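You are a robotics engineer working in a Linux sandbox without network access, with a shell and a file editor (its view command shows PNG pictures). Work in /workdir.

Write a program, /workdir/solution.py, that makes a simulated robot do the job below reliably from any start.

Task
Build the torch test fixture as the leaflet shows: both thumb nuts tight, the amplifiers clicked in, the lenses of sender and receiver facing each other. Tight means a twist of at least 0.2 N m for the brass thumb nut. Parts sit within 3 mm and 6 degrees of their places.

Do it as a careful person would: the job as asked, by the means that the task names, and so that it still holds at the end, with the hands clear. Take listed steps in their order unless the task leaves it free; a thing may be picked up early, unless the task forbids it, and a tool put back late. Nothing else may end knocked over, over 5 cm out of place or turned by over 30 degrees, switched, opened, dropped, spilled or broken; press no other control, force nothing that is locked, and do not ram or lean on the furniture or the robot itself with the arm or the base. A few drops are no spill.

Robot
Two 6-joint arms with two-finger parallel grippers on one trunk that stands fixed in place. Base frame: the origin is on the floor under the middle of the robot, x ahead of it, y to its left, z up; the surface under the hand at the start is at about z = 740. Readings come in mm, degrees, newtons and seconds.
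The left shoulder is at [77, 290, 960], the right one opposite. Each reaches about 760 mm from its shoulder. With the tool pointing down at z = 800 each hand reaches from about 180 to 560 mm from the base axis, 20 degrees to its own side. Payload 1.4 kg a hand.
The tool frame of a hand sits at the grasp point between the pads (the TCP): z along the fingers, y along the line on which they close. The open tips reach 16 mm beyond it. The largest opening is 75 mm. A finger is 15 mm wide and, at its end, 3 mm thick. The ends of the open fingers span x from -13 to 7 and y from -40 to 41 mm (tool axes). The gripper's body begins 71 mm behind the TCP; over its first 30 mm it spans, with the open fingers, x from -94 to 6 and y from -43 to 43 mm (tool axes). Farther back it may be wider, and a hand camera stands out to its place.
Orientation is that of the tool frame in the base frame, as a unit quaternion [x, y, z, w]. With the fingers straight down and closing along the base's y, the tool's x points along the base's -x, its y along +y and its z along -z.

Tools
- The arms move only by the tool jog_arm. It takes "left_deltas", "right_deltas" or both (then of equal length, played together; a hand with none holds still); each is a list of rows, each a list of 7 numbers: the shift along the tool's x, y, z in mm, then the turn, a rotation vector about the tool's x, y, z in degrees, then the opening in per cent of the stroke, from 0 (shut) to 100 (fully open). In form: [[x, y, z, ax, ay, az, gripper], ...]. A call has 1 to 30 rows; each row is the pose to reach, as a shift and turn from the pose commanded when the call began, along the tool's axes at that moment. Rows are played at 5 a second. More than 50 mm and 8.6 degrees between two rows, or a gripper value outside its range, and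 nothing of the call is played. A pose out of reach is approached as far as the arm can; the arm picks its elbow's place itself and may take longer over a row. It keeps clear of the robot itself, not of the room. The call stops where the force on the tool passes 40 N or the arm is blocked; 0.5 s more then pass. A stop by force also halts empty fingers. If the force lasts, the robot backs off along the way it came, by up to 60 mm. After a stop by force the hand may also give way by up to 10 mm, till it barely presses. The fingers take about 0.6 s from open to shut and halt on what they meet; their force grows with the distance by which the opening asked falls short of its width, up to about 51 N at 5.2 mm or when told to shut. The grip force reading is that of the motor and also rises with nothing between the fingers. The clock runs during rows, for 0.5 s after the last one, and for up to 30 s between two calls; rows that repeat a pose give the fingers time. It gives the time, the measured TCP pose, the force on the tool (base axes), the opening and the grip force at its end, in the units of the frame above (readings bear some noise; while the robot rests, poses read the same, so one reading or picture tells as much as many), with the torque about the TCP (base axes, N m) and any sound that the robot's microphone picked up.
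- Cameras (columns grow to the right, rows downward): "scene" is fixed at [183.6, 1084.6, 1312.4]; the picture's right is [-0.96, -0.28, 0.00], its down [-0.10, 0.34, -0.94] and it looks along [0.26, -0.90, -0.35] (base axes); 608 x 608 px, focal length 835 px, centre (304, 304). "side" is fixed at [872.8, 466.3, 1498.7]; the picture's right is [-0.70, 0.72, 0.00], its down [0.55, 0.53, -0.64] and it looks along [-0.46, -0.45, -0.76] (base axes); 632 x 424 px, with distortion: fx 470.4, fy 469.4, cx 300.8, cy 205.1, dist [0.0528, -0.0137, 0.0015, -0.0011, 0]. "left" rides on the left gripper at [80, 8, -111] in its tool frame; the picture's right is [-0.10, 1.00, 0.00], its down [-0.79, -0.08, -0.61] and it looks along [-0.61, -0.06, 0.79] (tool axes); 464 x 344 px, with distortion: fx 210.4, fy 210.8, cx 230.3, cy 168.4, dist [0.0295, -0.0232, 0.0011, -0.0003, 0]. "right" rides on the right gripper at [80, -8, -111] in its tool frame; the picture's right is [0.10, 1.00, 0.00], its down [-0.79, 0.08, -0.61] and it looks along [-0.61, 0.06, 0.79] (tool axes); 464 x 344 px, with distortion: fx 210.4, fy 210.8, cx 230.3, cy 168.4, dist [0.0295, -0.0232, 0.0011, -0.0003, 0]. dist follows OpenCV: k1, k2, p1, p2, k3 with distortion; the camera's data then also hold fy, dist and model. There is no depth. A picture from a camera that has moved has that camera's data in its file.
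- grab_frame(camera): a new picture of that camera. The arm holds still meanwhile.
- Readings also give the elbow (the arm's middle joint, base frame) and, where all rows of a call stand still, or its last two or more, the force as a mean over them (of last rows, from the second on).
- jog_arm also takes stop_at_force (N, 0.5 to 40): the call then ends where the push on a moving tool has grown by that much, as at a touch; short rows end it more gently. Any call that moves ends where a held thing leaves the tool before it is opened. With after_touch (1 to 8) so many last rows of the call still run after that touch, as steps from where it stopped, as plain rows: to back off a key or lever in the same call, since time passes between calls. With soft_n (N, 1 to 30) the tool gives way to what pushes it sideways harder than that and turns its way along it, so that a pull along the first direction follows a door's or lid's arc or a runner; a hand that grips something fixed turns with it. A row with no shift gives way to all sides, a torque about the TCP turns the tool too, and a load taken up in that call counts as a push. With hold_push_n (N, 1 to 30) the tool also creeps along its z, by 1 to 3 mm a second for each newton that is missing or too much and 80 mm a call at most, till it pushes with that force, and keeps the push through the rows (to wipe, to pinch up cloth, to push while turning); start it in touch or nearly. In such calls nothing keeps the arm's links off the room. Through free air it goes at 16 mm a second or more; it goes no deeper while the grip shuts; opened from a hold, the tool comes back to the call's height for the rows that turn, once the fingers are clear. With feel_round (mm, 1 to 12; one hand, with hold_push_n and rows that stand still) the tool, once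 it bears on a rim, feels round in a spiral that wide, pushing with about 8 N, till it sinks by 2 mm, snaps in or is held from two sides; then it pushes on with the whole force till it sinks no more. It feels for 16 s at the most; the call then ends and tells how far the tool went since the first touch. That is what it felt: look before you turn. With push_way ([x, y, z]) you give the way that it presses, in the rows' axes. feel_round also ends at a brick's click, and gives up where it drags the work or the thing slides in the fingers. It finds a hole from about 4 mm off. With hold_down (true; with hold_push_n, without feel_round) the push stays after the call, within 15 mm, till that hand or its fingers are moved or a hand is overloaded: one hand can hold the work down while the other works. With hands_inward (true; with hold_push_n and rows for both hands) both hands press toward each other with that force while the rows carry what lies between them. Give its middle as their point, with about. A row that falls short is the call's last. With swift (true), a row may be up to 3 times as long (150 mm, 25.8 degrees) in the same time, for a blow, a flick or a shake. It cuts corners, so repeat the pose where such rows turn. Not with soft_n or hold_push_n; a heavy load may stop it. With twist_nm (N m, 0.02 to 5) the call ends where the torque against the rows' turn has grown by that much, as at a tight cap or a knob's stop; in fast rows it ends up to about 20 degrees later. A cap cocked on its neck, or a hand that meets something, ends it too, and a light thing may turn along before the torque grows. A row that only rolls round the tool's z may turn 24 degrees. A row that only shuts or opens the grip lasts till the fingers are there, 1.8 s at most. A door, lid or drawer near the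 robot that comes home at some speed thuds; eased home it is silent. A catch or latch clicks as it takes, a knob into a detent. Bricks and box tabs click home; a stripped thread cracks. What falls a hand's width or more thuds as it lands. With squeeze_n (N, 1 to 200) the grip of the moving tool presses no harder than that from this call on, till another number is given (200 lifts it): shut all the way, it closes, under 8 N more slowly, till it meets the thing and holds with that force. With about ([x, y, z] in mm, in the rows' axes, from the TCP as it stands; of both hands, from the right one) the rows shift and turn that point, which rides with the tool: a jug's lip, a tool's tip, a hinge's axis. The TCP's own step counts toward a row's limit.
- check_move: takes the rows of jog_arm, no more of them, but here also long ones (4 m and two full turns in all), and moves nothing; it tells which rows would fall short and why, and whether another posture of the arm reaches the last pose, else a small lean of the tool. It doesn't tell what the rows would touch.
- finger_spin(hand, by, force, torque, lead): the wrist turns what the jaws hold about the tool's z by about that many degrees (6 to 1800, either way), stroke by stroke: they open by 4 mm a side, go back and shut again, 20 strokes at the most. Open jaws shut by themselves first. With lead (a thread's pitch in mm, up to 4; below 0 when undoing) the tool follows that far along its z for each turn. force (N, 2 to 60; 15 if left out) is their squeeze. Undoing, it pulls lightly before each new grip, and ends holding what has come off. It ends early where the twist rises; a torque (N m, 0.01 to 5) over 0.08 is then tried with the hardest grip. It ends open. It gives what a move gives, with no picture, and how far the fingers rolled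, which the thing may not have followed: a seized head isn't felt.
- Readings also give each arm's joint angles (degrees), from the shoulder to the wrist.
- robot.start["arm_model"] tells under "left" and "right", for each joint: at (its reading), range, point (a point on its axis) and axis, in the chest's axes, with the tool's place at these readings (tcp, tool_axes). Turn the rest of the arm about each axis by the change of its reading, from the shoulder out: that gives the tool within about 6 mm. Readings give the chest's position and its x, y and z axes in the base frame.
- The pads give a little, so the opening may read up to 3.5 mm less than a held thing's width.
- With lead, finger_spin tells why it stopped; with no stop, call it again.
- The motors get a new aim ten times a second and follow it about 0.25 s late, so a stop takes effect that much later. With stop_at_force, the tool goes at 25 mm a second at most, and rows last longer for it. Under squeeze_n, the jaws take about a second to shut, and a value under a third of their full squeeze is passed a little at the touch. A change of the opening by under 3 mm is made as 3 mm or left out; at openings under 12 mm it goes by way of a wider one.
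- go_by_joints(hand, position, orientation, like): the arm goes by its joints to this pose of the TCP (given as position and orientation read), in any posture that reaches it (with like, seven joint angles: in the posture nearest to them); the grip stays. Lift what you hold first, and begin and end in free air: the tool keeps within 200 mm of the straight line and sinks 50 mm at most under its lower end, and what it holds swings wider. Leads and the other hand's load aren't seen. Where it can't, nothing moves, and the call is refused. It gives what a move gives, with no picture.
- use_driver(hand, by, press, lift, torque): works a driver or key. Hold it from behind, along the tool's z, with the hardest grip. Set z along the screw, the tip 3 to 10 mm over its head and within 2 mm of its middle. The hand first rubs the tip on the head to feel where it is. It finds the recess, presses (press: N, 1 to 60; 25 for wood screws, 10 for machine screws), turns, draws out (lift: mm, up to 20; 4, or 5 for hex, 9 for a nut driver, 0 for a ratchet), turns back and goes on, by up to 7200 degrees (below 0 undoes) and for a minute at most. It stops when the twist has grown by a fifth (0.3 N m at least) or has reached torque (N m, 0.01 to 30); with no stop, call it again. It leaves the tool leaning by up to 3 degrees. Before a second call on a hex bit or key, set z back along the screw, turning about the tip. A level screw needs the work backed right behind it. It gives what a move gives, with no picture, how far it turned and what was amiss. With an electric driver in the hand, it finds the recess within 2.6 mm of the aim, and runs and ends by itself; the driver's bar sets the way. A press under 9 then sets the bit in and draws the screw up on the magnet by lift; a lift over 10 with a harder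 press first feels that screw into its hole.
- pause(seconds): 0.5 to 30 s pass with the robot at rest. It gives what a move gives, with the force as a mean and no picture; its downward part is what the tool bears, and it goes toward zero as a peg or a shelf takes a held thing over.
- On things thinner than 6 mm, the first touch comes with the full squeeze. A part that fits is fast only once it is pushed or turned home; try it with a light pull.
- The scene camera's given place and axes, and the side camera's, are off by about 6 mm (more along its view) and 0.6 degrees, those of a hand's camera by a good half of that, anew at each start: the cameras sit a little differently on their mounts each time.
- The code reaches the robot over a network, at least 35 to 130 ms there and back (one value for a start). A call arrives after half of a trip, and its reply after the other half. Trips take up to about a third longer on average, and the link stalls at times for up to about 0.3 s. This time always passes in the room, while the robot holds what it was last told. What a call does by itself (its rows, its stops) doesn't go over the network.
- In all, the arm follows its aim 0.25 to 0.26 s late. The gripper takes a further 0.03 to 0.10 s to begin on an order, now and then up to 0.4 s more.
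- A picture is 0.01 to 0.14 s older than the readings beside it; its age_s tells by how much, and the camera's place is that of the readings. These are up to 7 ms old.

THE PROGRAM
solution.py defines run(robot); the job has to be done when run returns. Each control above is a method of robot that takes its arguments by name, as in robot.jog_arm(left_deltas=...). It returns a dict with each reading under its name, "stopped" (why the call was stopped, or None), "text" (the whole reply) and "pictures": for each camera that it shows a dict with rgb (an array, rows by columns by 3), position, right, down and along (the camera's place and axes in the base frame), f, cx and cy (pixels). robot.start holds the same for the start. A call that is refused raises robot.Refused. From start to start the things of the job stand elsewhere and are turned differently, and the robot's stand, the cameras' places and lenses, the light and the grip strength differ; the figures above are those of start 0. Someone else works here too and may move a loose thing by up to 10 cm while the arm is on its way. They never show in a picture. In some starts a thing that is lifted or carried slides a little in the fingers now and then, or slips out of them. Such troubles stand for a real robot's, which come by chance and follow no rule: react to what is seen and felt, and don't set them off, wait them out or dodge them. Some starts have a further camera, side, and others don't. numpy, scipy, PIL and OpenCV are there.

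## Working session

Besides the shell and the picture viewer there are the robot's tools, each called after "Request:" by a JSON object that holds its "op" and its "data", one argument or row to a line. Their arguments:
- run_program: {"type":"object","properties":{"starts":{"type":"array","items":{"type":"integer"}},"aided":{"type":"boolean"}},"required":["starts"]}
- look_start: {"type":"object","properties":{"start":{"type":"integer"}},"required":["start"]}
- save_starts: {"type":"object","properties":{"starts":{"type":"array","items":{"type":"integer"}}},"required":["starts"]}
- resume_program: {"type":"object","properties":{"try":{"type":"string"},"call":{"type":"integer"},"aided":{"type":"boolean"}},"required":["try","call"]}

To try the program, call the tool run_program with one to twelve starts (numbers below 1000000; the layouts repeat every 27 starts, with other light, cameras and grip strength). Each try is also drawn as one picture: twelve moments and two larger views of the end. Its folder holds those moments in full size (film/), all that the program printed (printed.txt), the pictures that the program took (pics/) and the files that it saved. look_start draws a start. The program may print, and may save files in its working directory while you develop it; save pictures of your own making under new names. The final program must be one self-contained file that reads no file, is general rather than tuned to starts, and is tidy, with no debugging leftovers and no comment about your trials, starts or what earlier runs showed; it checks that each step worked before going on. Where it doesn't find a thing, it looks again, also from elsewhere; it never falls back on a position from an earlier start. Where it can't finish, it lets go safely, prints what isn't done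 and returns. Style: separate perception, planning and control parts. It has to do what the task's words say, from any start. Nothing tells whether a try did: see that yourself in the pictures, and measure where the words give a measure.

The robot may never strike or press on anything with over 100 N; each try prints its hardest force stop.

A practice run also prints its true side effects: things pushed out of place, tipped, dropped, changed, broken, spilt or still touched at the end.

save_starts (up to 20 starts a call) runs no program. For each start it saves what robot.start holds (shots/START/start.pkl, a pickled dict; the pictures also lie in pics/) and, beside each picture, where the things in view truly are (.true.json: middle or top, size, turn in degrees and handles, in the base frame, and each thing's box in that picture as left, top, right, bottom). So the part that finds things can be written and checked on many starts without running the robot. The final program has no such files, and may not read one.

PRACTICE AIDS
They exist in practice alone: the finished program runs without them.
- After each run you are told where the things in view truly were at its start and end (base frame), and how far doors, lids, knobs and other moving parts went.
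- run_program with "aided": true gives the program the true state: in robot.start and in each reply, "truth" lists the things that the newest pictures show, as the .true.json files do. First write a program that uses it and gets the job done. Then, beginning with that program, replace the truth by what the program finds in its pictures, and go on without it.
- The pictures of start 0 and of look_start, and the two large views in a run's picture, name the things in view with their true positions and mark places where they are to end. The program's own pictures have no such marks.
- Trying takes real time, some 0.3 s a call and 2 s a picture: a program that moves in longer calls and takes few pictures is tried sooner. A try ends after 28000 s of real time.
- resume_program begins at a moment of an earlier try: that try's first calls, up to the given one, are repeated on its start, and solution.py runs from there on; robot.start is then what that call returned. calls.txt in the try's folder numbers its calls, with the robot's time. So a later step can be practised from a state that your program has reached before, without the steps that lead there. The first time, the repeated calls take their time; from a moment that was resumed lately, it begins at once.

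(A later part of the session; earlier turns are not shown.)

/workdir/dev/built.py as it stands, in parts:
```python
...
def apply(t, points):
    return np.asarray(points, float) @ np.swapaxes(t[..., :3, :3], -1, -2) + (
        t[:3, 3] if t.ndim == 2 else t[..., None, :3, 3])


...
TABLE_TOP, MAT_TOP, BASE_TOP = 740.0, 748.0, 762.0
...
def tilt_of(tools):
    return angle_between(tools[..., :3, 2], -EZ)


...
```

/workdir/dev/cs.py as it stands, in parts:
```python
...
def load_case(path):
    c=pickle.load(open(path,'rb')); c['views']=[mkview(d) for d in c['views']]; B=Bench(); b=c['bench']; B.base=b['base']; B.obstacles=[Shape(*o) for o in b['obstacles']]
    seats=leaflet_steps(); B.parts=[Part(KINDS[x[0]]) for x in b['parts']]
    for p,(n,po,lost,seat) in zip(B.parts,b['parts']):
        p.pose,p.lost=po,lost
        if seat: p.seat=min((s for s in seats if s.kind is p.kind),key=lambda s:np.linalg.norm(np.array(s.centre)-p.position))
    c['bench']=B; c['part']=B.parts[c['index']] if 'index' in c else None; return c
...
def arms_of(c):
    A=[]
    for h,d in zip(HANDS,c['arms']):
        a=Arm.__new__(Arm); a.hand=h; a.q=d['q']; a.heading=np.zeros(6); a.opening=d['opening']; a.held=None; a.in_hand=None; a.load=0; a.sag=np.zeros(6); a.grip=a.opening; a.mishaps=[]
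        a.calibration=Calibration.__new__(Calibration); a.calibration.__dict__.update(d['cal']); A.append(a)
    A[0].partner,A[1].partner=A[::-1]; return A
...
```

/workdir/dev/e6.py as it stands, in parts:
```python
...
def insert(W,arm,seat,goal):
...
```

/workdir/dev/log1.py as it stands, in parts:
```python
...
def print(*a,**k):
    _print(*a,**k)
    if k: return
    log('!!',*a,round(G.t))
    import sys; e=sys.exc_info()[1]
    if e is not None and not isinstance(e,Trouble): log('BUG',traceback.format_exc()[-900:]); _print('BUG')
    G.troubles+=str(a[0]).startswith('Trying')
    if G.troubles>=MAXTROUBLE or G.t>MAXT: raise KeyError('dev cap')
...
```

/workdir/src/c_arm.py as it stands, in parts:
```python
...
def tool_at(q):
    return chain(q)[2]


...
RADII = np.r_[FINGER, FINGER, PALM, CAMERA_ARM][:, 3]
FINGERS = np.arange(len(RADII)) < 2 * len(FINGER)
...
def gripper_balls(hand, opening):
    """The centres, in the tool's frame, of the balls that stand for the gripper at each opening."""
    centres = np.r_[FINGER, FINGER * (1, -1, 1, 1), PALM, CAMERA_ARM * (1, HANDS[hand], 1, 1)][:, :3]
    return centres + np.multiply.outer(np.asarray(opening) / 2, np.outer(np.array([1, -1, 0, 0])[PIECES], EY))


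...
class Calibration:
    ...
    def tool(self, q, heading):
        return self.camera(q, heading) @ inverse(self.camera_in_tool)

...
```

```bash
cd /workdir && cat src/i_workplace.py; cat dev/sd.py dev/hg.py dev/cfg.py dev/cfgn.py dev/mk.sh dev/m3.py
```

```text
# ----------------------------------------------------------------------------
# Control: getting about over the bench and looking for things
# ----------------------------------------------------------------------------
PARKED, OVERLOOK = np.array([15.0, -35, 100, 80, 0, 0]), np.array([-35.0, 5, 95, 75, 0, -10])
SURVEY = ((-40, 60), (-190, 60), (-190, 200), (-120, 330), (40, 330), (110, 200), (110, 60), (-60, 200))
UNSEEN = box(0, 0, 700, 1100, TABLE_TOP, TALLEST_LOOSE, "room")
LEAFLET_ZONE = box(270, 0, 300, 600, TABLE_TOP, 1000, "room")


class Workplace:
    """The bench, the arms and the eyes together. One arm works at a time, while the other is folded away."""

    def __init__(self, robot):
        self.bench, self.arms = Bench(), [Arm(robot, hand) for hand in HANDS]
        self.arms[0].partner, self.arms[1].partner = self.arms[::-1]
        self.eyes, self.keep_out = Eyes(robot, self.bench, self.arms), [UNSEEN, LEAFLET_ZONE]

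    def scene(self, arm):
        """All that an arm has to keep clear of."""
        folded = apply(arm.partner.calibration.stand, tool_at(self.parked(arm.partner))[:3, 3])
        partner = cylinder(*folded[:2], 220, folded[2] - 30, 1400, "room")
        return union([self.bench.shape(arm.held), partner] + self.keep_out)

    @staticmethod
    def parked(arm):
        return PARKED * (HANDS[arm.hand], 1, 1, 1, 1, 1)

    def is_parked(self, arm):
        return np.abs(arm.q - self.parked(arm)).max() < 8

    def park(self, arm):
        if not self.is_parked(arm):
            self.travel(arm, self.parked(arm))

    def travel(self, arm, posture, opening=None):
        self.park(arm.partner)
        corners = plan_way(arm, posture, self.scene(arm), opening)
        if corners is None:
            arm.mishaps.append(posture)
            raise Trouble("there is no clear way")
        arm.glide(corners, 26 if arm.held else 34, opening)

    def withdraw(self, arm):
        """Lifts a hand clear of what is round it."""
        arm.glide([plan_hover(arm, arm.tool, self.scene(arm))], 10)

    def back_off(self):
        """Gets the hands clear, as far as can be, after a move that was cut short."""
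        for arm in self.arms:
            with contextlib.suppress(Stopped):
                if arm.aim is None and not self.is_parked(arm):
                    arm.take_aim(20)
                if not self.is_parked(arm):
                    self.withdraw(arm)

    def face(self, point, distance, earlier=(), arms=None):
        """Brings a hand's camera to a new view of a point, and returns that arm; None if no view can be had."""
        unseen = [UNSEEN] * any(part.lost and part.kind.radius > 30 for part in self.bench.parts)
        sights, plans = [unit(point - view.eye) for view in earlier if view.camera in HANDS], []
        for arm in arms or self.arms:
            cost, posture = plan_view(arm, point, distance, self.bench.shape(*self.bench.parts),
                                      union([self.scene(arm)] + unseen), sights)
            plans.append((cost + 0.7 * self.is_parked(arm), arm, posture))
        _, arm, posture = min(plans, key=lambda plan: plan[0])
        if posture is None:
            return None
        try:
            self.travel(arm, posture, FULL_OPENING)
        except Trouble:
            self.back_off()
            return None
        return arm

    def views_of(self, point, distance, count):
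        """Views of a point from several sides, and those from the cameras of the room."""
        views = []
        for _ in range(count):
            arm = self.face(point, distance, views)
            views += [self.eyes.look(arm.hand)] if arm else []
        return views + [self.eyes.look(camera) for camera in self.eyes.fixed]

    def survey(self, arm, take, earlier=()):
        """Views of an arm's half of the bench."""
        views = []
        for x, y in SURVEY:
            point = np.array([x, y * HANDS[arm.hand], MAT_TOP + 15])
            if self.face(point, 255, views[-2:] + sharpest(earlier, point, 2), [arm]):
                views.append(take(arm.hand))
        return views

    def find_fixture(self):
        """The fixture's pose in the base frame, as the cameras of the room show it, or else those of the hands."""
        for camera in self.eyes.room_cameras + list(HANDS):
            arm = self.eyes.arms.get(camera)
            if arm:
                arm.glide([OVERLOOK * (HANDS[camera], 1, 1, 1, 1, 1)])
            fixture = self.eyes.find_fixture(camera)
            if arm:
                arm.glide([self.parked(arm)])
            if fixture is not None:
                return fixture
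        raise Trouble("the fixture's base is not in sight")

    def set_up(self):
        """Finds the fixture, learns the errors of arms and cameras, and takes stock of all on the bench."""
        for arm in self.arms:
            arm.glide([self.parked(arm)], 40, FULL_OPENING)
        fixture = self.find_fixture()
        for arm in self.arms:
            arm.calibration.first_stand = inverse(fixture) @ pose(foot(arm.hand))
        self.bench.obstacles.append(ROBOT_STAND.at(inverse(fixture)))
        views = self.eyes.calibrate_room_cameras(fixture)
        for arm in self.arms:
            own = self.survey(arm, self.eyes.grab)
            if not self.eyes.calibrate(arm, own):
                own += self.survey(arm, self.eyes.grab, own)
                if not self.eyes.calibrate(arm, own):
                    raise Trouble(f"the {arm.hand} hand's camera does not make out the fixture")
            views += own
        self.bench.obstacles.append(find_leaflet(views))
        self.keep_out = []
        self.eyes.take_stock(views)
        for part in self.bench.parts:
            try:
                if part.lost or part.belief < SURE_BELIEF and not self.confirm(part):
                    self.find(part, views)
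            except Trouble:
                self.back_off()

    def study(self, part, count):
        """Takes close views of a part from new sides, until it is sure how it lies; False if it is not there."""
        views, sighting = [], None
        for _ in range(count):
            arm = self.face(part.position, 150, views + sharpest(part.views, part.position, 1))
            views += [self.eyes.look(arm.hand)] if arm else []
            sighting = self.eyes.sight(part, views)
            if sighting and sighting.belief > SURE_BELIEF and sighting.lead > CLEAR_LEAD:
                break
        if sighting and sighting.belief > LEAST_BELIEF:
            part.accept(sighting)
        return bool(sighting) and sighting.belief > LEAST_BELIEF

    def confirm(self, part):
        """Whether a closer look bears out a doubtful sighting."""
        if not self.study(part, 3) or part.belief < part.bar:
            part.lose()
        return not part.lost

    def searches(self, part, views):
        """Sets of views, each with the area to search in: those at hand or round a part's last place, then new ones."""
        if views:
            yield views, BENCH_AREA
        elif part.pose is not None:
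            middle = np.r_[part.position[:2], MAT_TOP]
            yield self.views_of(middle, 260, 3), middle[:2] + np.array([[-135], [135]])
        views = [view for arm in self.arms for view in self.survey(arm, self.eyes.look, views)]
        self.park(self.arms[1])
        yield views + [self.eyes.look(camera) for camera in self.eyes.fixed], BENCH_AREA + [[-30], [30]]

    def find(self, part, views=()):
        """Whether a lost part can be found; where it shows nowhere well, the best faint sighting has to do."""
        faint = []
        for views, area in self.searches(part, views):
            for sighting in Finder(views, self.bench.shape(), part.kind).search(area)[:3]:
                if sighting.belief > LEAST_BELIEF - 0.1:
                    part.accept(sighting)
                    if self.study(part, 3):
                        if part.belief > FAIR_BELIEF:
                            return True
                        faint.append((part.belief, part.pose))
                    part.lose()
        if faint:
            (part.belief, part.pose), part.bar, part.lost = max(faint, key=lambda seen: seen[0]), LEAST_BELIEF, False
        return bool(faint)

    def look_for_another(self, part):
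        """Gives up a sighting that leads to no hold, if the bench clearly shows such a part somewhere else."""
        other, part.misses = Part(part.kind), 0
        if self.find(other) and other.belief > SURE_BELIEF:
            self.bench.parts[self.bench.parts.index(part)] = other
from cs import *
out=[]
for f in sorted(glob.glob('/workdir/runs/03[3-8]*/moves.pkl')):
    M=pickle.load(open(f,'rb')); c=load_case(sorted(glob.glob(f[:-9]+'case_*'))[-1]); A={a.hand:a for a in arms_of(c)}
    for i,m in enumerate(M):
        if 'set_down' in m['by'] and m['by'][-1]=='let_go':
            R=[]; j=i-1
            while 'rise' in M[j]['by']: R.insert(0,M[j]); j-=1
            if not R or 'q1' not in R[-1]: continue
            z=lambda q:tool_at(np.array(q,float))[2,3]
            g=np.array(R[0]['goal'],float); a=A[m['hand']]; t=a.calibration.tool(g,0)
            P,_,_=chain(g[None]); w=P[0,4]+foot(a.hand); 
            out.append((z(R[-1]['q1'])-z(R[-1]['goal'])-1.5,f.split('/')[-2][-3:],m['hand'][0],t[:3,3].round(),'tilt',round(float(tilt_of(t))),'body',round(float(body_room(a.hand,g[None],40)[0])),'mot-stand',round(float(motor_room(pose(foot(a.hand)),shifted(tool_at(g[None]),foot(a.hand)),ROBOT_STAND)[0])),'mot-cloth',round(float(motor_room(a.calibration.stand,t[None],CLOTHS)[0])),'balls-cloth',round(float(ball_gaps(a.hand,t[None],np.array([40.]),CLOTHS,32).min())),'q',g.round()))
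out.sort(key=lambda o:-o[0])
for o in out[:30]: print(round(o[0],1),*o[1:])
print('fine ones with small room')
for o in out[30:]:
    if o[7]<20 or o[9]<15 or o[11]<15: print(round(o[0],1),*o[1:])
from cs import *
import built
for n in (73,77):
    c=load_case(cpath('038_start336',n)); W=place_of(c); p=c['part']; p.pose=c['result']
    g=pinches([EY],42,heights(-16,-21,-6),LAST_RESORT)
    HOLDER.grasps,HOLDER.widths,HOLDER.penalties=map(np.array,zip(*g))
    for al in (0,3,6,10):
        for skew in (0,-13,-26):
            P=GraspPlanner(W.arms,W.bench,p,True,0.4*abs(skew)); s=P.spot(nudged(p.pose,np.r_[np.zeros(5),skew])); a=np.isfinite(s.costs).sum(); P.things=P.things.grown(-al); P.check(s)
            h,sy,g=np.unravel_index(np.argmin(s.costs),s.costs.shape); t=P.tools(s.pose)[sy,g]
            print(n,'allow',al,'skew',skew,'reach',a,'fit',np.isfinite(s.costs).sum(),'best',round(float(s.costs.min()),2),'z',(P.grasps[g]@pose(PAD_CENTRE))[2,3].round(),'tilt',tilt_of(t).round(),'ytilt',t[2,1].round(2))
MAXTROUBLE,MAXT,SEATS,SKIP_AFTER=14,4200,None,8
MAXTROUBLE,MAXT,SEATS,SKIP_AFTER,CASES=14,4200,None,8,True
def nut_yaw(arm,nut):
    for cam in (arm.hand,'scene'):
        G.truth=[]; G.spy.grab_frame(camera=cam)
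        T=[t for t in G.truth if t['name']==NUT.name and np.linalg.norm(np.array(t['centre'])-G.F-nut.position)<10]
        if T: return T[0]['yaw']
_stroke=Hands.stroke
def stroke(arm,nut,sweep,manner):
    last=manner is FINAL
    y0=nut_yaw(arm,nut) if last else None
    opening=arm.grip
    r=_stroke(arm,nut,sweep,manner)
    if last: log('   YAW before',y0,'after',nut_yaw(arm,nut),'hand turned',r[0],'stall',r[1])
    if last:
        try:
            arm.take_aim(); arm.relax()
            def ramp(grip):
                start=arm.tool; out=[]; yaws=[]
                for a in (0,2,3,4,5,6,8,11,14,17,20,23,26,29) if grip else (3,5):
                    q=arm.circle(start,nut.position,np.array([-float(a)]))[0]
                    arm.play([q-DROOP]*2); arm.send('pause',seconds=0.5)
                    yaws.append(nut_yaw(arm,nut) if grip else None)
                    out.append(f'{a}:{-arm.moment[2]:.2f}/{-twist_between(start,arm.tool)[5]:.1f}/{yaws[-1]}')
                    if grip and yaws[0] is not None and yaws[-1] is not None and 2<=(yaws[0]-yaws[-1])%360<180: break
                    if abs(arm.moment[2])>0.62: break
                return ' '.join(out)
            arm.set_grip(0,FULL_SQUEEZE); log('   PROBE op',arm.opening,'tilt',round(tilt_of(arm.tool)),ramp(True))
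            arm.let_go(opening); log('   then',nut_yaw(arm,nut)); log('   FREE',ramp(False))
        except Stopped as e:
            log('   probe stopped',str(e)[:60]); arm.let_go(opening)
    return r
Hands.stroke=staticmethod(stroke)
#!/bin/bash
# mk.sh file... : solution.py = src + extra dev files
cd /workdir; for f in src/*.py "$@"; do cat $f; echo; echo; done | sed -e :a -e '/^\n*$/{$d;N;ba' -e '}' > solution.py; python3 -m py_compile solution.py && wc -l solution.py
from cs import *
import sys
run,a,b=sys.argv[1],int(sys.argv[2]),int(sys.argv[3])
np.set_printoptions(precision=2,suppress=True,linewidth=220)
for m in pickle.load(open(f'/workdir/runs/{run}/moves.pkl','rb')):
    if a<=m['call']<=b and 'q1' in m:
        A=np.array(m['aims'],float); print(m['call'],'/'.join(m['by'][-2:]),len(A),'dq',m['q1']-m['q0'],'aim-q',A[-1]-m['q1'],'goal-q',(m['goal']-m['q1']) if m['by'][-1]=='follow' else '','dp',twist_between(m['tool0'],m['tool1'])[:3].round(1))
print(m['q1'])
```

```bash
cd /workdir && grep -h -E "YAW|PROBE" runs/038_*/printed.txt | cut -c1-260; grep -n "STIFFNESS =\|def drag" -A3 src/c_arm.py
```

```text
9:STIFFNESS = np.radians([80.0, 80, 80, 10, 10, 10])
10-ALL_JOINTS, LIGHT_JOINTS = np.ones(6, bool), np.arange(6) != 2
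11-SHOULDER, WRIST_JOINTS = np.arange(6) == 1, np.arange(6) > 2
12-DOWN = np.diag([-1.0, 1, -1])
--
154:def drag(q):
155-    """The degrees by which each joint trails its aim through friction."""
156-    return np.array([0.35, 0.35, 0.5, 0.7, 0.85, 0.82]) + np.abs(weight_torque(q)) * (0, 0.11, 0.08, 0.5, 0, 0)
157-
```

```bash
cd /workdir/dev && export OMP_NUM_THREADS=1 && timeout 300 python3 sd.py | cut -c1-220 | head -48
```

```text
24.1 339 l [ 49. 266. 769.] tilt 43 body 32 mot-stand 32 mot-cloth 16 balls-cloth -4 q [ 14.  88.  24.  81.  42. -73.]
18.5 333 l [-114.  231.  772.] tilt 50 body 32 mot-stand 32 mot-cloth 32 balls-cloth 32 q [-27.  53. 106.  42. -46.  59.]
16.5 326 l [-176.  232.  771.] tilt 48 body 30 mot-stand 32 mot-cloth 32 balls-cloth 32 q [-60.  53. 105.  57. -38.  48.]
15.5 326 l [-176.  232.  772.] tilt 49 body 29 mot-stand 32 mot-cloth 32 balls-cloth 32 q [-61.  53. 105.  58. -39.  48.]
15.3 281 l [-147.  167.  770.] tilt 47 body 32 mot-stand 32 mot-cloth 24 balls-cloth 32 q [ 10.  54. 105.  58.  33. -40.]
14.4 281 l [-148.  168.  772.] tilt 48 body 32 mot-stand 32 mot-cloth 24 balls-cloth 32 q [ 10.  54. 105.  58.  33. -39.]
13.9 333 l [-114.  233.  772.] tilt 48 body 32 mot-stand 32 mot-cloth 32 balls-cloth 32 q [-27.  52. 107.  41. -45.  60.]
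13.8 326 l [-176.  234.  772.] tilt 48 body 29 mot-stand 32 mot-cloth 32 balls-cloth 32 q [-60.  52. 106.  57. -38.  49.]
12.0 335 l [-147.  168.  773.] tilt 47 body 32 mot-stand 32 mot-cloth 24 balls-cloth 32 q [  9.  54. 105.  58.  33. -40.]
11.7 281 l [-146.  168.  773.] tilt 47 body 32 mot-stand 32 mot-cloth 23 balls-cloth 32 q [ 10.  54. 105.  58.  33. -39.]
11.2 335 l [-147.  168.  773.] tilt 47 body 32 mot-stand 32 mot-cloth 24 balls-cloth 32 q [ 10.  53. 105.  58.  33. -40.]
11.0 281 l [-147.  167.  774.] tilt 48 body 32 mot-stand 32 mot-cloth 24 balls-cloth 32 q [ 10.  54. 105.  59.  33. -40.]
10.5 341 r [-154. -168.  773.] tilt 48 body 32 mot-stand 32 mot-cloth 32 balls-cloth 32 q [ -7.  62.  84.  63. -40.  53.]
10.1 335 l [-148.  168.  773.] tilt 47 body 32 mot-stand 32 mot-cloth 24 balls-cloth 32 q [  9.  53. 105.  58.  32. -40.]
9.6 281 l [-147.  167.  774.] tilt 48 body 32 mot-stand 32 mot-cloth 23 balls-cloth 32 q [ 10.  54. 104.  59.  33. -39.]
9.3 335 l [-146.  168.  773.] tilt 47 body 32 mot-stand 32 mot-cloth 23 balls-cloth 32 q [ 10.  53. 105.  58.  33. -40.]
8.9 339 l [ 47. 266. 767.] tilt 42 body 32 mot-stand 32 mot-cloth 18 balls-cloth -3 q [ 14.  88.  24.  82.  41. -73.]
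7.2 268 r [-147.  156.  771.] tilt 38 body 32 mot-stand 32 mot-cloth 32 balls-cloth 32 q [ 42.  57.  87.  30. -38. 103.]
7.1 272 r [-114.    2.  775.] tilt 33 body 32 mot-stand 32 mot-cloth 32 balls-cloth 32 q [ 56.  53.  90.  56.  28. -66.]
6.9 344 l [-153.  169.  773.] tilt 45 body 32 mot-stand 32 mot-cloth 15 balls-cloth 32 q [ 31.  34. 148.   4.  42. -90.]
6.8 350 r [-133. -233.  779.] tilt 10 body 32 mot-stand 32 mot-cloth 32 balls-cloth 32 q [15. 47. 84. 46. 11. 79.]
6.7 281 l [-144.  168.  775.] tilt 47 body 32 mot-stand 32 mot-cloth 23 balls-cloth 32 q [ 10.  53. 105.  58.  33. -40.]
6.3 269 l [-164.  188.  762.] tilt 35 body 32 mot-stand 32 mot-cloth 22 balls-cloth 32 q [ 11.  54.  92.  45.  33. -59.]
6.3 327 l [-109.  130.  772.] tilt 46 body 32 mot-stand 32 mot-cloth 32 balls-cloth 32 q [ -9.  50. 108.  24.  47. -93.]
6.1 279 l [-152.  168.  770.] tilt 45 body 32 mot-stand 32 mot-cloth 12 balls-cloth 31 q [ 16.  41. 130.  16.  45. -87.]
5.2 294 r [-133. -134.  766.] tilt 9 body 32 mot-stand 32 mot-cloth 32 balls-cloth 32 q [ 43.  26. 125.  31.   7. 103.]
4.2 279 l [-112.  231.  773.] tilt 45 body 32 mot-stand 32 mot-cloth 32 balls-cloth 32 q [-26.  49. 110.  36. -43.  62.]
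3.3 255 l [-174.  122.  778.] tilt 45 body 32 mot-stand 32 mot-cloth 32 balls-cloth 32 q [-34.  38. 108.  43. -44. -93.]
3.2 273 l [-107.  129.  773.] tilt 44 body 32 mot-stand 32 mot-cloth 32 balls-cloth 32 q [-10.  48. 109.  22.  46. -94.]
3.2 268 l [-144.  167.  775.] tilt 46 body 32 mot-stand 32 mot-cloth 32 balls-cloth 32 q [-13.  57.  94.  61.  34. -43.]
fine ones with small room
3.0 256 r [ -75. -270.  773.] tilt 48 body 32 mot-stand 32 mot-cloth 3 balls-cloth 0 q [-21.  50. 108.  13. -44. 102.]
2.1 292 r [-159.  -10.  773.] tilt 47 body 15 mot-stand 32 mot-cloth 32 balls-cloth 32 q [ 55.  26. 141. -31.  12.  12.]
0.6 264 r [-159. -117.  770.] tilt 45 body 10 mot-stand 31 mot-cloth 32 balls-cloth 32 q [ 67.  49. 107.  20.  46. -94.]
0.4 247 l [-176.  246.  773.] tilt 43 body 30 mot-stand 32 mot-cloth 4 balls-cloth 4 q [ 54.  38. 135.  28.  39. -58.]
```

```bash
cd /workdir/dev && export OMP_NUM_THREADS=1 && cat > sd2.py <<'E'
from cs import *
out=[]
for f in sorted(glob.glob('/workdir/runs/03[3-8]*/moves.pkl')):
    M=pickle.load(open(f,'rb')); c=load_case(sorted(glob.glob(f[:-9]+'case_*'))[-1]); A={a.hand:a for a in arms_of(c)}
    for i,m in enumerate(M):
        if 'set_down' in m['by'] and m['by'][-1]=='let_go':
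            R=[]; j=i-1
            while 'rise' in M[j]['by']: R.insert(0,M[j]); j-=1
            if not R or 'q1' not in R[-1]: continue
            z=lambda q:tool_at(np.array(q,float))[2,3]
            g=np.array(R[0]['goal'],float); a=A[m['hand']]; t=a.calibration.tool(g,0); t1=a.calibration.tool(np.array(R[-1]['q1'],float),0)
            if tilt_of(t)<36: continue
            def low(t):
                b=apply(t[None],gripper_balls(a.hand,np.array([40.])))[0]; h=(b[:,2]-RADII)[~FINGERS]; return round(float(h.min()-MAT_TOP)), gripper_balls(a.hand,np.array([40.]))[0][~FINGERS][h.argmin()].round()
            out.append((z(R[-1]['q1'])-z(R[-1]['goal'])-1.5,f.split('/')[-2][-3:],m['hand'][0],'z',t[2,3].round(),'tilt',round(float(tilt_of(t))),'down',(-t[2,:3]).round(2),'low',low(t),'at stop',low(t1)[0],'n',len(R)))
out.sort(key=lambda o:-o[0])
for o in out: print(round(o[0],1),*o[1:])
E
timeout 400 python3 sd2.py | cut -c1-200; cd ..; sed -n 60,155p src/c_arm.py; ls runs | tail -14; ls runs/038_start326
```

```text
24.1 339 l z 769.0 tilt 43 down [-0.7 -0.   0.7] low (7, array([-88., -38., -73.])) at stop 25 n 3
18.5 333 l z 772.0 tilt 50 down [-0.8  0.1  0.6] low (-4, array([-88.,  38., -73.])) at stop 10 n 3
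16.5 326 l z 771.0 tilt 48 down [-0.7  0.1  0.7] low (-1, array([-88.,  38., -73.])) at stop 12 n 3
15.5 326 l z 772.0 tilt 49 down [-0.8  0.1  0.7] low (-2, array([-88.,  38., -73.])) at stop 12 n 3
15.3 281 l z 770.0 tilt 47 down [-0.7 -0.1  0.7] low (-1, array([-88., -38., -73.])) at stop 11 n 3
14.4 281 l z 772.0 tilt 48 down [-0.7 -0.1  0.7] low (1, array([-88., -38., -73.])) at stop 11 n 3
13.9 333 l z 772.0 tilt 48 down [-0.8  0.1  0.7] low (-1, array([-88.,  38., -73.])) at stop 11 n 3
13.8 326 l z 772.0 tilt 48 down [-0.7  0.1  0.7] low (-1, array([-88.,  38., -73.])) at stop 12 n 3
12.0 335 l z 773.0 tilt 47 down [-0.7 -0.1  0.7] low (2, array([-88., -38., -73.])) at stop 13 n 3
11.7 281 l z 773.0 tilt 47 down [-0.7 -0.1  0.7] low (2, array([-88., -38., -73.])) at stop 12 n 3
11.2 335 l z 773.0 tilt 47 down [-0.7 -0.1  0.7] low (2, array([-88., -38., -73.])) at stop 13 n 3
11.0 281 l z 774.0 tilt 48 down [-0.7 -0.1  0.7] low (2, array([-88., -38., -73.])) at stop 12 n 3
10.5 341 r z 773.0 tilt 48 down [-0.7  0.1  0.7] low (0, array([-88.,  38., -73.])) at stop 12 n 3
10.1 335 l z 773.0 tilt 47 down [-0.7 -0.1  0.7] low (2, array([-88., -38., -73.])) at stop 13 n 3
9.6 281 l z 774.0 tilt 48 down [-0.7 -0.1  0.7] low (2, array([-88., -38., -73.])) at stop 12 n 3
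9.3 335 l z 773.0 tilt 47 down [-0.7 -0.1  0.7] low (3, array([-88., -38., -73.])) at stop 13 n 3
8.9 339 l z 767.0 tilt 42 down [-0.7 -0.   0.7] low (8, array([-88., -38., -73.])) at stop 17 n 3
7.2 268 r z 771.0 tilt 38 down [-0.6  0.   0.8] low (19, array([-88.,  38., -73.])) at stop 27 n 3
6.9 344 l z 773.0 tilt 45 down [-0.7 -0.1  0.7] low (6, array([-88., -38., -73.])) at stop 13 n 3
6.7 281 l z 775.0 tilt 47 down [-0.7 -0.   0.7] low (5, array([-88., -38., -73.])) at stop 13 n 3
6.3 327 l z 772.0 tilt 46 down [-0.7 -0.   0.7] low (5, array([-88., -38., -73.])) at stop 14 n 3
6.1 279 l z 770.0 tilt 45 down [-0.7 -0.   0.7] low (5, array([-88., -38., -73.])) at stop 13 n 3
4.2 279 l z 773.0 tilt 45 down [-0.7  0.   0.7] low (6, array([-88.,  38., -73.])) at stop 13 n 3
3.3 255 l z 778.0 tilt 45 down [ 0.7 -0.   0.7] low (35, array([  80.,    8., -111.])) at stop 38 n 3
3.2 273 l z 773.0 tilt 44 down [-0.7 -0.   0.7] low (10, array([-88., -38., -73.])) at stop 14 n 3
3.2 268 l z 775.0 tilt 46 down [-0.7 -0.   0.7] low (7, array([-88., -38., -73.])) at stop 13 n 3
3.0 256 r z 773.0 tilt 48 down [-0.7 -0.   0.7] low (3, array([-88., -38., -73.])) at stop 6 n 3
2.8 273 l z 774.0 tilt 44 down [-0.7  0.   0.7] low (10, array([-88.,  38., -73.])) at stop 14 n 3
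2.6 339 l z 768.0 tilt 40 down [-0.6 -0.   0.8] low (12, array([-88., -38., -73.])) at stop 14 n 3
2.5 327 l z 773.0 tilt 44 down [-0.7  0.   0.7] low (10, array([-88.,  38., -73.])) at stop 14 n 3
2.4 255 l z 768.0 tilt 39 down [0.6 0.  0.8] low (37, array([  80.,    8., -111.])) at stop 39 n 3
2.3 250 l z 773.0 tilt 45 down [-0.7 -0.   0.7] low (9, array([-88., -38., -73.])) at stop 12 n 3
2.1 292 r z 773.0 tilt 47 down [0.7 0.  0.7] low (25, array([  80.,   -8., -111.])) at stop 27 n 3
2.1 255 r z 771.0 tilt 47 down [0.7 0.  0.7] low (21, array([  80.,   -8., -111.])) at stop 24 n 3
2.1 260 r z 767.0 tilt 54 down [0.8 0.  0.6] low (2, array([  80.,   -8., -111.])) at stop 5 n 3
2.0 247 r z 771.0 tilt 55 down [0.8 0.  0.6] low (4, array([  80.,   -8., -111.])) at stop 6 n 3
2.0 282 r z 775.0 tilt 51 down [0.8 0.  0.6] low (16, array([  80.,   -8., -111.])) at stop 19 n 3
1.9 260 l z 772.0 tilt 47 down [0.7 0.  0.7] low (23, array([  80.,    8., -111.])) at stop 26 n 3
1.9 287 r z 761.0 tilt 45 down [ 0.7 -0.   0.7] low (17, array([  80.,   -8., -111.])) at stop 20 n 3
1.8 255 r z 772.0 tilt 48 down [ 0.7 -0.   0.7] low (22, array([  80.,   -8., -111.])) at stop 24 n 3
1.7 260 l z 761.0 tilt 46 down [0.7 0.  0.7] low (13, array([  80.,    8., -111.])) at stop 16 n 3
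1.5 278 l z 773.0 tilt 46 down [-0.7  0.1  0.7] low (4, array([-88.,  38., -73.])) at stop 6 n 3
1.5 278 l z 773.0 tilt 45 down [-0.7  0.1  0.7] low (7, array([-88.,  38., -73.])) at stop 8 n 3
1.5 288 r z 774.0 tilt 45 down [-0.7  0.   0.7] low (9, array([-88.,  38., -73.])) at stop 11 n 3
1.4 256 r z 771.0 tilt 52 down [ 0.8 -0.   0.6] low (10, array([  80.,   -8., -111.])) at stop 12 n 3
1.3 292 l z 772.0 tilt 51 down [0.8 0.  0.6] low (15, array([  80.,    8., -111.])) at stop 16 n 3
1.3 259 r z 770.0 tilt 52 down [ 0.8 -0.   0.6] low (9, array([  80.,   -8., -111.])) at stop 10 n 3
1.2 262 l z 774.0 tilt 51 down [ 0.8 -0.   0.6] low (15, array([  80.,    8., -111.])) at stop 17 n 3
1.2 282 r z 771.0 tilt 54 down [0.8 0.  0.6] low (5, array([  80.,   -8., -111.])) at stop 7 n 3
1.1 253 l z 764.0 tilt 37 down [-0.6  0.   0.8] low (16, array([-88.,  38., -73.])) at stop 18 n 3
1.1 250 r z 771.0 tilt 54 down [ 0.8 -0.   0.6] low (5, array([  80.,   -8., -111.])) at stop 6 n 3
1.0 253 r z 769.0 tilt 54 down [0.8 0.  0.6] low (5, array([  80.,   -8., -111.])) at stop 6 n 3
1.0 326 l z 770.0 tilt 54 down [0.8 0.  0.6] low (3, array([  80.,    8., -111.])) at stop 5 n 3
1.0 339 r z 769.0 tilt 54 down [0.8 0.  0.6] low (4, array([  80.,   -8., -111.])) at stop 6 n 3
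1.0 287 l z 773.0 tilt 39 down [-0.6 -0.   0.8] low (20, array([-88., -38., -73.])) at stop 23 n 3
0.9 293 r z 774.0 tilt 44 down [-0.7  0.   0.7] low (10, array([-88.,  38., -73.])) at stop 12 n 3
0.8 326 r z 768.0 tilt 43 down [0.7 0.  0.7] low (30, array([  80.,   -8., -111.])) at stop 32 n 3
0.8 336 r z 770.0 tilt 55 down [0.8 0.  0.6] low (2, array([  80.,   -8., -111.])) at stop 4 n 2
0.8 335 r z 772.0 tilt 51 down [ 0.8 -0.   0.6] low (13, array([  80.,   -8., -111.])) at stop 14 n 3
0.8 336 l z 796.0 tilt 48 down [ 0.7 -0.   0.7] low (45, array([  80.,    8., -111.])) at stop 47 n 3
0.8 288 l z 773.0 tilt 38 down [-0.6 -0.   0.8] low (23, array([-88., -38., -73.])) at stop 25 n 3
0.8 256 r z 773.0 tilt 43 down [0.7 0.  0.7] low (34, array([  80.,   -8., -111.])) at stop 36 n 1
0.7 339 l z 775.0 tilt 46 down [-0.7 -0.   0.7] low (9, array([-88., -38., -73.])) at stop 11 n 1
0.7 336 r z 771.0 tilt 55 down [0.8 0.  0.6] low (2, array([  80.,   -8., -111.])) at stop 3 n 1
0.7 253 l z 771.0 tilt 45 down [-0.7  0.   0.7] low (6, array([-88.,  38., -73.])) at stop 8 n 1
0.7 260 r z 770.0 tilt 50 down [ 0.7 -0.4  0.6] low (18, array([  80.,   -8., -111.])) at stop 19 n 3
0.7 294 l z 773.0 tilt 50 down [ 0.8 -0.   0.6] low (16, array([  80.,    8., -111.])) at stop 18 n 1
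0.7 258 r z 769.0 tilt 55 down [0.8 0.  0.6] low (3, array([  80.,   -8., -111.])) at stop 4 n 2
0.6 260 r z 768.0 tilt 50 down [0.8 0.  0.6] low (12, array([  80.,   -8., -111.])) at stop 14 n 2
0.6 324 l z 772.0 tilt 46 down [-0.7  0.   0.7] low (5, array([-88.,  38., -73.])) at stop 7 n 1
0.6 332 l z 772.0 tilt 46 down [-0.7  0.1  0.7] low (4, array([-88.,  38., -73.])) at stop 7 n 1
0.6 269 r z 775.0 tilt 44 down [-0.7 -0.   0.7] low (13, array([-88., -38., -73.])) at stop 15 n 2
0.6 332 l z 774.0 tilt 46 down [-0.7  0.1  0.7] low (5, array([-88.,  38., -73.])) at stop 8 n 1
0.6 287 r z 772.0 tilt 44 down [-0.7  0.   0.7] low (8, array([-88.,  38., -73.])) at stop 10 n 1
0.6 282 l z 796.0 tilt 49 down [0.8 0.  0.7] low (42, array([  80.,    8., -111.])) at stop 43 n 1
0.6 264 r z 770.0 tilt 45 down [-0.7 -0.   0.7] low (5, array([-88., -38., -73.])) at stop 7 n 1
0.5 341 l z 767.0 tilt 41 down [0.7 0.  0.8] low (32, array([  80.,    8., -111.])) at stop 34 n 1
0.5 287 l z 761.0 tilt 50 down [ 0.8 -0.   0.7] low (6, array([  80.,    8., -111.])) at stop 8 n 3
0.5 333 l z 768.0 tilt 39 down [-0.6 -0.   0.8] low (16, array([-88., -38., -73.])) at stop 18 n 1
0.5 287 r z 769.0 tilt 50 down [ 0.7 -0.4  0.6] low (18, array([  80.,   -8., -111.])) at stop 19 n 1
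0.4 324 r z 772.0 tilt 40 down [0.5 0.3 0.8] low (51, array([  80.,   -8., -111.])) at stop 52 n 1
0.4 247 l z 773.0 tilt 43 down [-0.7 -0.1  0.7] low (10, array([-88., -38., -73.])) at stop 13 n 1
0.4 341 r z 770.0 tilt 55 down [ 0.8 -0.   0.6] low (3, array([  80.,   -8., -111.])) at stop 4 n 1
0.3 341 l z 773.0 tilt 39 down [-0.6 -0.   0.8] low (20, array([-88., -38., -73.])) at stop 22 n 1
0.3 287 r z 772.0 tilt 44 down [-0.7  0.   0.7] low (9, array([-88.,  38., -73.])) at stop 11 n 1
0.3 282 l z 777.0 tilt 41 down [ 0.7 -0.   0.8] low (43, array([  80.,    8., -111.])) at stop 45 n 1
0.3 327 l z 770.0 tilt 44 down [ 0.7 -0.   0.7] low (28, array([  80.,    8., -111.])) at stop 29 n 1
0.3 258 l z 774.0 tilt 45 down [-0.7  0.   0.7] low (8, array([-88.,  38., -73.])) at stop 10 n 1
0.3 259 l z 772.0 tilt 45 down [-0.7  0.   0.7] low (8, array([-88.,  38., -73.])) at stop 9 n 1
0.2 250 l z 773.0 tilt 48 down [ 0.7 -0.   0.7] low (22, array([  80.,    8., -111.])) at stop 23 n 1
0.2 350 l z 774.0 tilt 42 down [-0.7 -0.   0.7] low (14, array([-88., -38., -73.])) at stop 16 n 1
0.2 341 l z 762.0 tilt 46 down [ 0.7 -0.   0.7] low (15, array([  80.,    8., -111.])) at stop 17 n 1
0.2 324 l z 771.0 tilt 45 down [-0.7 -0.   0.7] low (7, array([-88., -38., -73.])) at stop 9 n 1
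0.2 255 l z 797.0 tilt 49 down [0.8 0.  0.7] low (44, array([  80.,    8., -111.])) at stop 45 n 1
0.1 269 r z 775.0 tilt 47 down [-0.7  0.   0.7] low (6, array([-88.,  38., -73.])) at stop 7 n 1
0.1 270 l z 773.0 tilt 46 down [-0.7  0.   0.7] low (7, array([-88.,  38., -73.])) at stop 8 n 1
0.0 270 l z 772.0 tilt 45 down [-0.7  0.   0.7] low (7, array([-88.,  38., -73.])) at stop 9 n 1
0.0 270 r z 773.0 tilt 39 down [0.5 0.4 0.8] low (57, array([  80.,   -8., -111.])) at stop 58 n 1
0.0 269 r z 774.0 tilt 41 down [0.5 0.4 0.8] low (52, array([  80.,   -8., -111.])) at stop 53 n 1
0.0 260 r z 773.0 tilt 44 down [-0.7 -0.   0.7] low (10, array([-88., -38., -73.])) at stop 11 n 1
-0.0 287 r z 773.0 tilt 43 down [-0.7  0.   0.7] low (12, array([-88.,  38., -73.])) at stop 13 n 2
-0.1 294 l z 776.0 tilt 42 down [-0.7 -0.   0.8] low (16, array([-88., -38., -73.])) at stop 18 n 1
-0.2 262 l z 775.0 tilt 44 down [-0.7 -0.   0.7] low (11, array([-88., -38., -73.])) at stop 13 n 1
-0.2 287 l z 766.0 tilt 41 down [0.7 0.  0.8] low (30, array([  80.,    8., -111.])) at stop 31 n 3
-0.3 341 r z 773.0 tilt 46 down [-0.7 -0.   0.7] low (6, array([-88., -38., -73.])) at stop 7 n 1
-0.5 293 l z 774.0 tilt 45 down [-0.7 -0.   0.7] low (9, array([-88., -38., -73.])) at stop 9 n 2
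-0.7 350 r z 772.0 tilt 40 down [-0.7 -0.   0.8] low (16, array([-88., -38., -73.])) at stop 17 n 1
-0.7 288 l z 769.0 tilt 38 down [-0.6 -0.   0.8] low (18, array([-88., -38., -73.])) at stop 19 n 1
-0.7 347 r z 775.0 tilt 44 down [-0.7 -0.   0.7] low (10, array([-88., -38., -73.])) at stop 11 n 1
-0.8 264 l z 775.0 tilt 40 down [-0.6 -0.   0.8] low (21, array([-88., -38., -73.])) at stop 22 n 1
-1.0 347 l z 775.0 tilt 48 down [-0.7 -0.   0.7] low (5, array([-88., -38., -73.])) at stop 5 n 1
-1.0 344 l z 776.0 tilt 39 down [-0.6 -0.1  0.8] low (20, array([-88., -38., -73.])) at stop 21 n 1
    """Shift of a point on the tool (mm) and turn of the tool (degrees) for a degree of each joint."""
    points, axes, tool = chain(q)
    point = tool[:3, 3] if point is None else point
    return np.c_[np.radians(np.cross(axes, point - points)), axes].T


def weight_torque(q):
    """The torque of the arm's own weight on each joint, roughly (N m)."""
    points, axes, tool = chain(q)
    centres = np.concatenate([(points[..., :4, :] + points[..., 1:5, :]) / 2,
                              apply(tool, np.array([(0, 0, 20), (3, 0, 70)]) - WRIST_TO_TCP)], -2)
    carried = np.triu(np.tile([0, 1.47, 0.98, 0.47, 0.4, 0.6], (6, 1)))
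    levers = carried @ centres - carried.sum(1)[:, None] * points
    return np.sum(np.cross(levers, -0.00981 * EZ) * axes, -1)


def read_joints(hand, reply):
    """The posture from all readings of a reply together, finer than the joint readings alone."""
    angles, side = reply[hand + "_joint angles"], -HANDS[hand]
    q = np.array([side * angles[0], angles[1], angles[3], angles[4], side * (angles[5] - 90), side * angles[6]])
    points, _, tool = chain(q)
    read = pose(reply[hand + "_position"] - foot(hand), Rotation.from_quat(reply[hand + "_orientation"]).as_matrix())
    elbow = jacobian(q, points[2])[:3] * [1, 1, 0, 0, 0, 0]
    rows = np.r_[np.eye(6) / 0.04, jacobian(q) / np.repeat([0.12, 0.06], 3)[:, None], elbow / 0.3]
    errors = np.r_[np.zeros(6), twist_between(tool, read) / np.repeat([0.12, 0.06], 3),
                   (reply[hand + "_elbow"] - foot(hand) - points[2]) / 0.3]
    return q + np.linalg.lstsq(rows, errors, rcond=None)[0]


def finger_balls(profile, across):
    """Balls (x, y, z, radius) that fill a finger whose pad lies in y = 0, from rows of level, back and thickness."""
    levels, backs, thicknesses = np.array(profile).T
    balls = []
    for z in (14.7, 11, 7, 2, -4, -11, -20, -31, -44, -58):
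        radius, back = np.interp(z, levels, thicknesses) / 2, np.interp(z, levels, backs)
        balls += [(x, radius, z, radius) for x in np.linspace(back + radius, 6.3 - radius, across)]
    return np.array(balls)


FINGER = finger_balls([(-58, -86, 23), (16, -8, 3)], 6)  # with the hollow behind its curved back
FINGERTIP = finger_balls([(-30, -26, 15), (-15, -17, 9), (0, -12, 5), (16, -8, 3)], 4)[:28]  # as it looks
PALM = np.array([(x, y, -73, 6) for x in (-88, 0) for y in (-38, -19, 0, 19, 38)]
                + [(x, y, -85, 17) for x in (-77, -44, -11) for y in (-27, 27)]
                + [(-44, 0, -112, 42), (-44, 0, -160, 42)], float)
CAMERA_ARM = np.array([(80, 8, -111, 18), (54, 6, -120, 9), (32, 4, -124, 9), (12, 2, -128, 9)], float)
RADII = np.r_[FINGER, FINGER, PALM, CAMERA_ARM][:, 3]
FINGERS = np.arange(len(RADII)) < 2 * len(FINGER)
PIECES = np.repeat(range(4), [len(FINGER), len(FINGER), len(PALM), len(CAMERA_ARM)])


def gripper_balls(hand, opening):
    """The centres, in the tool's frame, of the balls that stand for the gripper at each opening."""
    centres = np.r_[FINGER, FINGER * (1, -1, 1, 1), PALM, CAMERA_ARM * (1, HANDS[hand], 1, 1)][:, :3]
    return centres + np.multiply.outer(np.asarray(opening) / 2, np.outer(np.array([1, -1, 0, 0])[PIECES], EY))


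def ball_gaps(hand, tools, openings, scene, enough=12.0):
    """The room between the scene and each ball of the gripper at each pose, as far as it is less than enough."""
    centres, gaps = apply(tools, gripper_balls(hand, openings)), np.empty((len(tools), len(RADII)))
    for balls in (RADII < 20, RADII >= 20):
        gaps[:, balls] = scene.distance(centres[:, balls], enough + RADII[balls].max()) - RADII[balls]
    return np.minimum(gaps, enough)


WRIST_MOTORS = np.array([(-62, 0, 2, 41), (-60, 0, -22, 38), (0, 0, -74, 48)], float)  # balls on the wrist's link


def motor_room(stand, tools, scene):
    """The room between the scene and the wrist's motors at each tool pose, as far as it is less than 32 mm."""
    points, axes, _ = chain(joints_for(inverse(stand) @ tools))
    wrists = stand @ pose(points[:, 4], np.stack([axes[:, 4], axes[:, 3], np.cross(axes[:, 4], axes[:, 3])], -1))
    return (scene.distance(apply(wrists, WRIST_MOTORS[:, :3]), 80.0) - WRIST_MOTORS[:, 3]).min(1)


BODY_ROOM, UPPER_ARM_RADIUS, WRIST_RADIUS = 4.0, 44.0, 45.0
HALF_HULL = np.array([(1, -1, 11, 10, 1), (-8, -3, -16, 21, 1), (-43, -5, -56, 35, 1), (-81, 12, -62, 19.5, 1),
                      (-3, 15, -60, 15.5, 1), (1, 13, -38, 10, 1), (-70, 15, -85, 29, 0), (-10, 23, -85, 16, 0)])
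HULL = np.r_[HALF_HULL, HALF_HULL * (1, -1, 1, 1, -1),  # balls as x, y, z, radius, and the finger that they move with
             [(-44, 0, -133, 34, 0), (-44, 0, -172, 34, 0), (84, 9, -122, 19, 0), (54, 0, -129, 4, 0),
              (88, 0, -106, 3, 0)]]


def body_room(hand, postures, opening):
    """The room between a hand and the robot's stand or upper arm, as the robot reckons it to keep clear of itself."""
    points, _, tools = chain(postures)
    balls = (HULL[:, :3] + np.multiply.outer(np.asarray(opening) / 2, np.outer(HULL[:, 4], EY))) * (1, HANDS[hand], 1)
    centres = np.concatenate([apply(tools, balls), points[:, 3:4]], 1)
    along, offsets = unit(points[:, 2:3] - points[:, 1:2]), centres - points[:, 1:2]
    offsets = offsets - along * np.clip(np.sum(offsets * along, -1, keepdims=True), 0, UPPER_ARM)
    gaps = np.minimum(ROBOT_STAND.distance(centres + foot(hand), 80.0),
                      np.linalg.norm(offsets, axis=-1) - UPPER_ARM_RADIUS)
    return np.minimum((gaps - np.r_[HULL[:, 3], WRIST_RADIUS]).min(1), 32)


def drag(q):
    """The degrees by which each joint trails its aim through friction."""
037_start318
037_start322
038_start324
038_start326
038_start327
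038_start332
038_start333
038_start335
038_start336
038_start339
038_start341
038_start344
038_start347
038_start350
calls.txt
case_001_survey.pkl
case_002_sight_gaug.pkl
case_003_sight_gaug.pkl
case_004_sight_gaug.pkl
case_005_sight_buff.pkl
case_006_held_buff.pkl
case_007_held_buff.pkl
case_008_sight_buff.pkl
case_009_sight_buff.pkl
case_010_held_buff.pkl
case_011_held_buff.pkl
case_012_sight_buff.pkl
case_013_sight_buff.pkl
case_014_held_buff.pkl
case_015_held_buff.pkl
case_016_sight_buff.pkl
case_017_sight_buff.pkl
case_018_held_buff.pkl
case_019_held_buff.pkl
case_020_sight_buff.pkl
case_021_sight_plat.pkl
case_022_held_plat.pkl
case_023_held_plat.pkl
case_024_sight_plat.pkl
case_025_sight_nut.pkl
case_026_held_nut.pkl
case_027_held_nut.pkl
case_028_sight_nut.pkl
case_029_sight_nut.pkl
case_030_held_nut.pkl
case_031_held_nut.pkl
case_032_sight_nut.pkl
case_033_sight_nut.pkl
case_034_sight_nut.pkl
case_035_sight_nut.pkl
case_036_held_nut.pkl
case_037_held_nut.pkl
case_038_sight_nut.pkl
case_039_sight_nut.pkl
case_040_held_nut.pkl
case_041_held_nut.pkl
case_042_sight_nut.pkl
case_043_sight_nut.pkl
case_044_sight_nut.pkl
case_045_sight_ampl.pkl
case_046_held_ampl.pkl
case_047_held_ampl.pkl
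case_048_held_ampl.pkl
case_049_sight_ampl.pkl
case_050_sight_ampl.pkl
case_051_held_ampl.pkl
case_052_held_ampl.pkl
case_053_sight_ampl.pkl
case_054_sight_ampl.pkl
case_055_held_ampl.pkl
case_056_held_ampl.pkl
case_057_sight_ampl.pkl
case_058_sight_ampl.pkl
case_059_held_ampl.pkl
case_060_held_ampl.pkl
case_061_sight_ampl.pkl
case_062_sight_ampl.pkl
case_063_held_ampl.pkl
case_064_held_ampl.pkl
case_065_sight_ampl.pkl
case_066_sight_gaug.pkl
case_067_held_gaug.pkl
case_068_held_gaug.pkl
case_069_sight_gaug.pkl
case_070_sight_post.pkl
case_071_held_post.pkl
case_072_held_post.pkl
case_073_sight_post.pkl
case_074_sight_ampl.pkl
case_075_sight_ampl.pkl
case_076_held_ampl.pkl
case_077_held_ampl.pkl
case_078_sight_ampl.pkl
case_079_sight_ampl.pkl
case_080_held_ampl.pkl
case_081_held_ampl.pkl
case_082_sight_ampl.pkl
case_083_sight_ampl.pkl
case_084_held_ampl.pkl
case_085_held_ampl.pkl
case_086_sight_ampl.pkl
case_087_sight_ampl.pkl
case_088_held_ampl.pkl
case_089_held_ampl.pkl
case_090_sight_ampl.pkl
case_091_sight_ampl.pkl
case_092_held_ampl.pkl
case_093_held_ampl.pkl
case_094_sight_ampl.pkl
case_095_sight_nest.pkl
case_096_held_nest.pkl
case_097_held_nest.pkl
case_098_sight_nest.pkl
case_099_sight_hold.pkl
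case_100_held_hold.pkl
case_101_held_hold.pkl
case_102_sight_hold.pkl
case_103_sight_hold.pkl
case_104_held_hold.pkl
case_105_held_hold.pkl
case_106_sight_hold.pkl
case_107_sight_gaug.pkl
case_108_held_gaug.pkl
case_109_held_gaug.pkl
case_110_sight_gaug.pkl
case_111_sight_post.pkl
case_112_held_post.pkl
case_113_held_post.pkl
case_114_sight_post.pkl
case_115_sight_post.pkl
case_116_held_post.pkl
case_117_held_post.pkl
case_118_sight_post.pkl
case_119_sight_rece.pkl
case_120_sight_rece.pkl
case_121_held_rece.pkl
case_122_held_rece.pkl
case_123_sight_rece.pkl
case_124_sight_send.pkl
case_125_held_send.pkl
case_126_held_send.pkl
case_127_sight_send.pkl
case_128_sight_ampl.pkl
case_129_sight_nest.pkl
case_130_sight_gaug.pkl
case_131_sight_rece.pkl
case_132_sight_send.pkl
film
film.png
log.txt
moves.pkl
pics
printed.txt
solution.py
```

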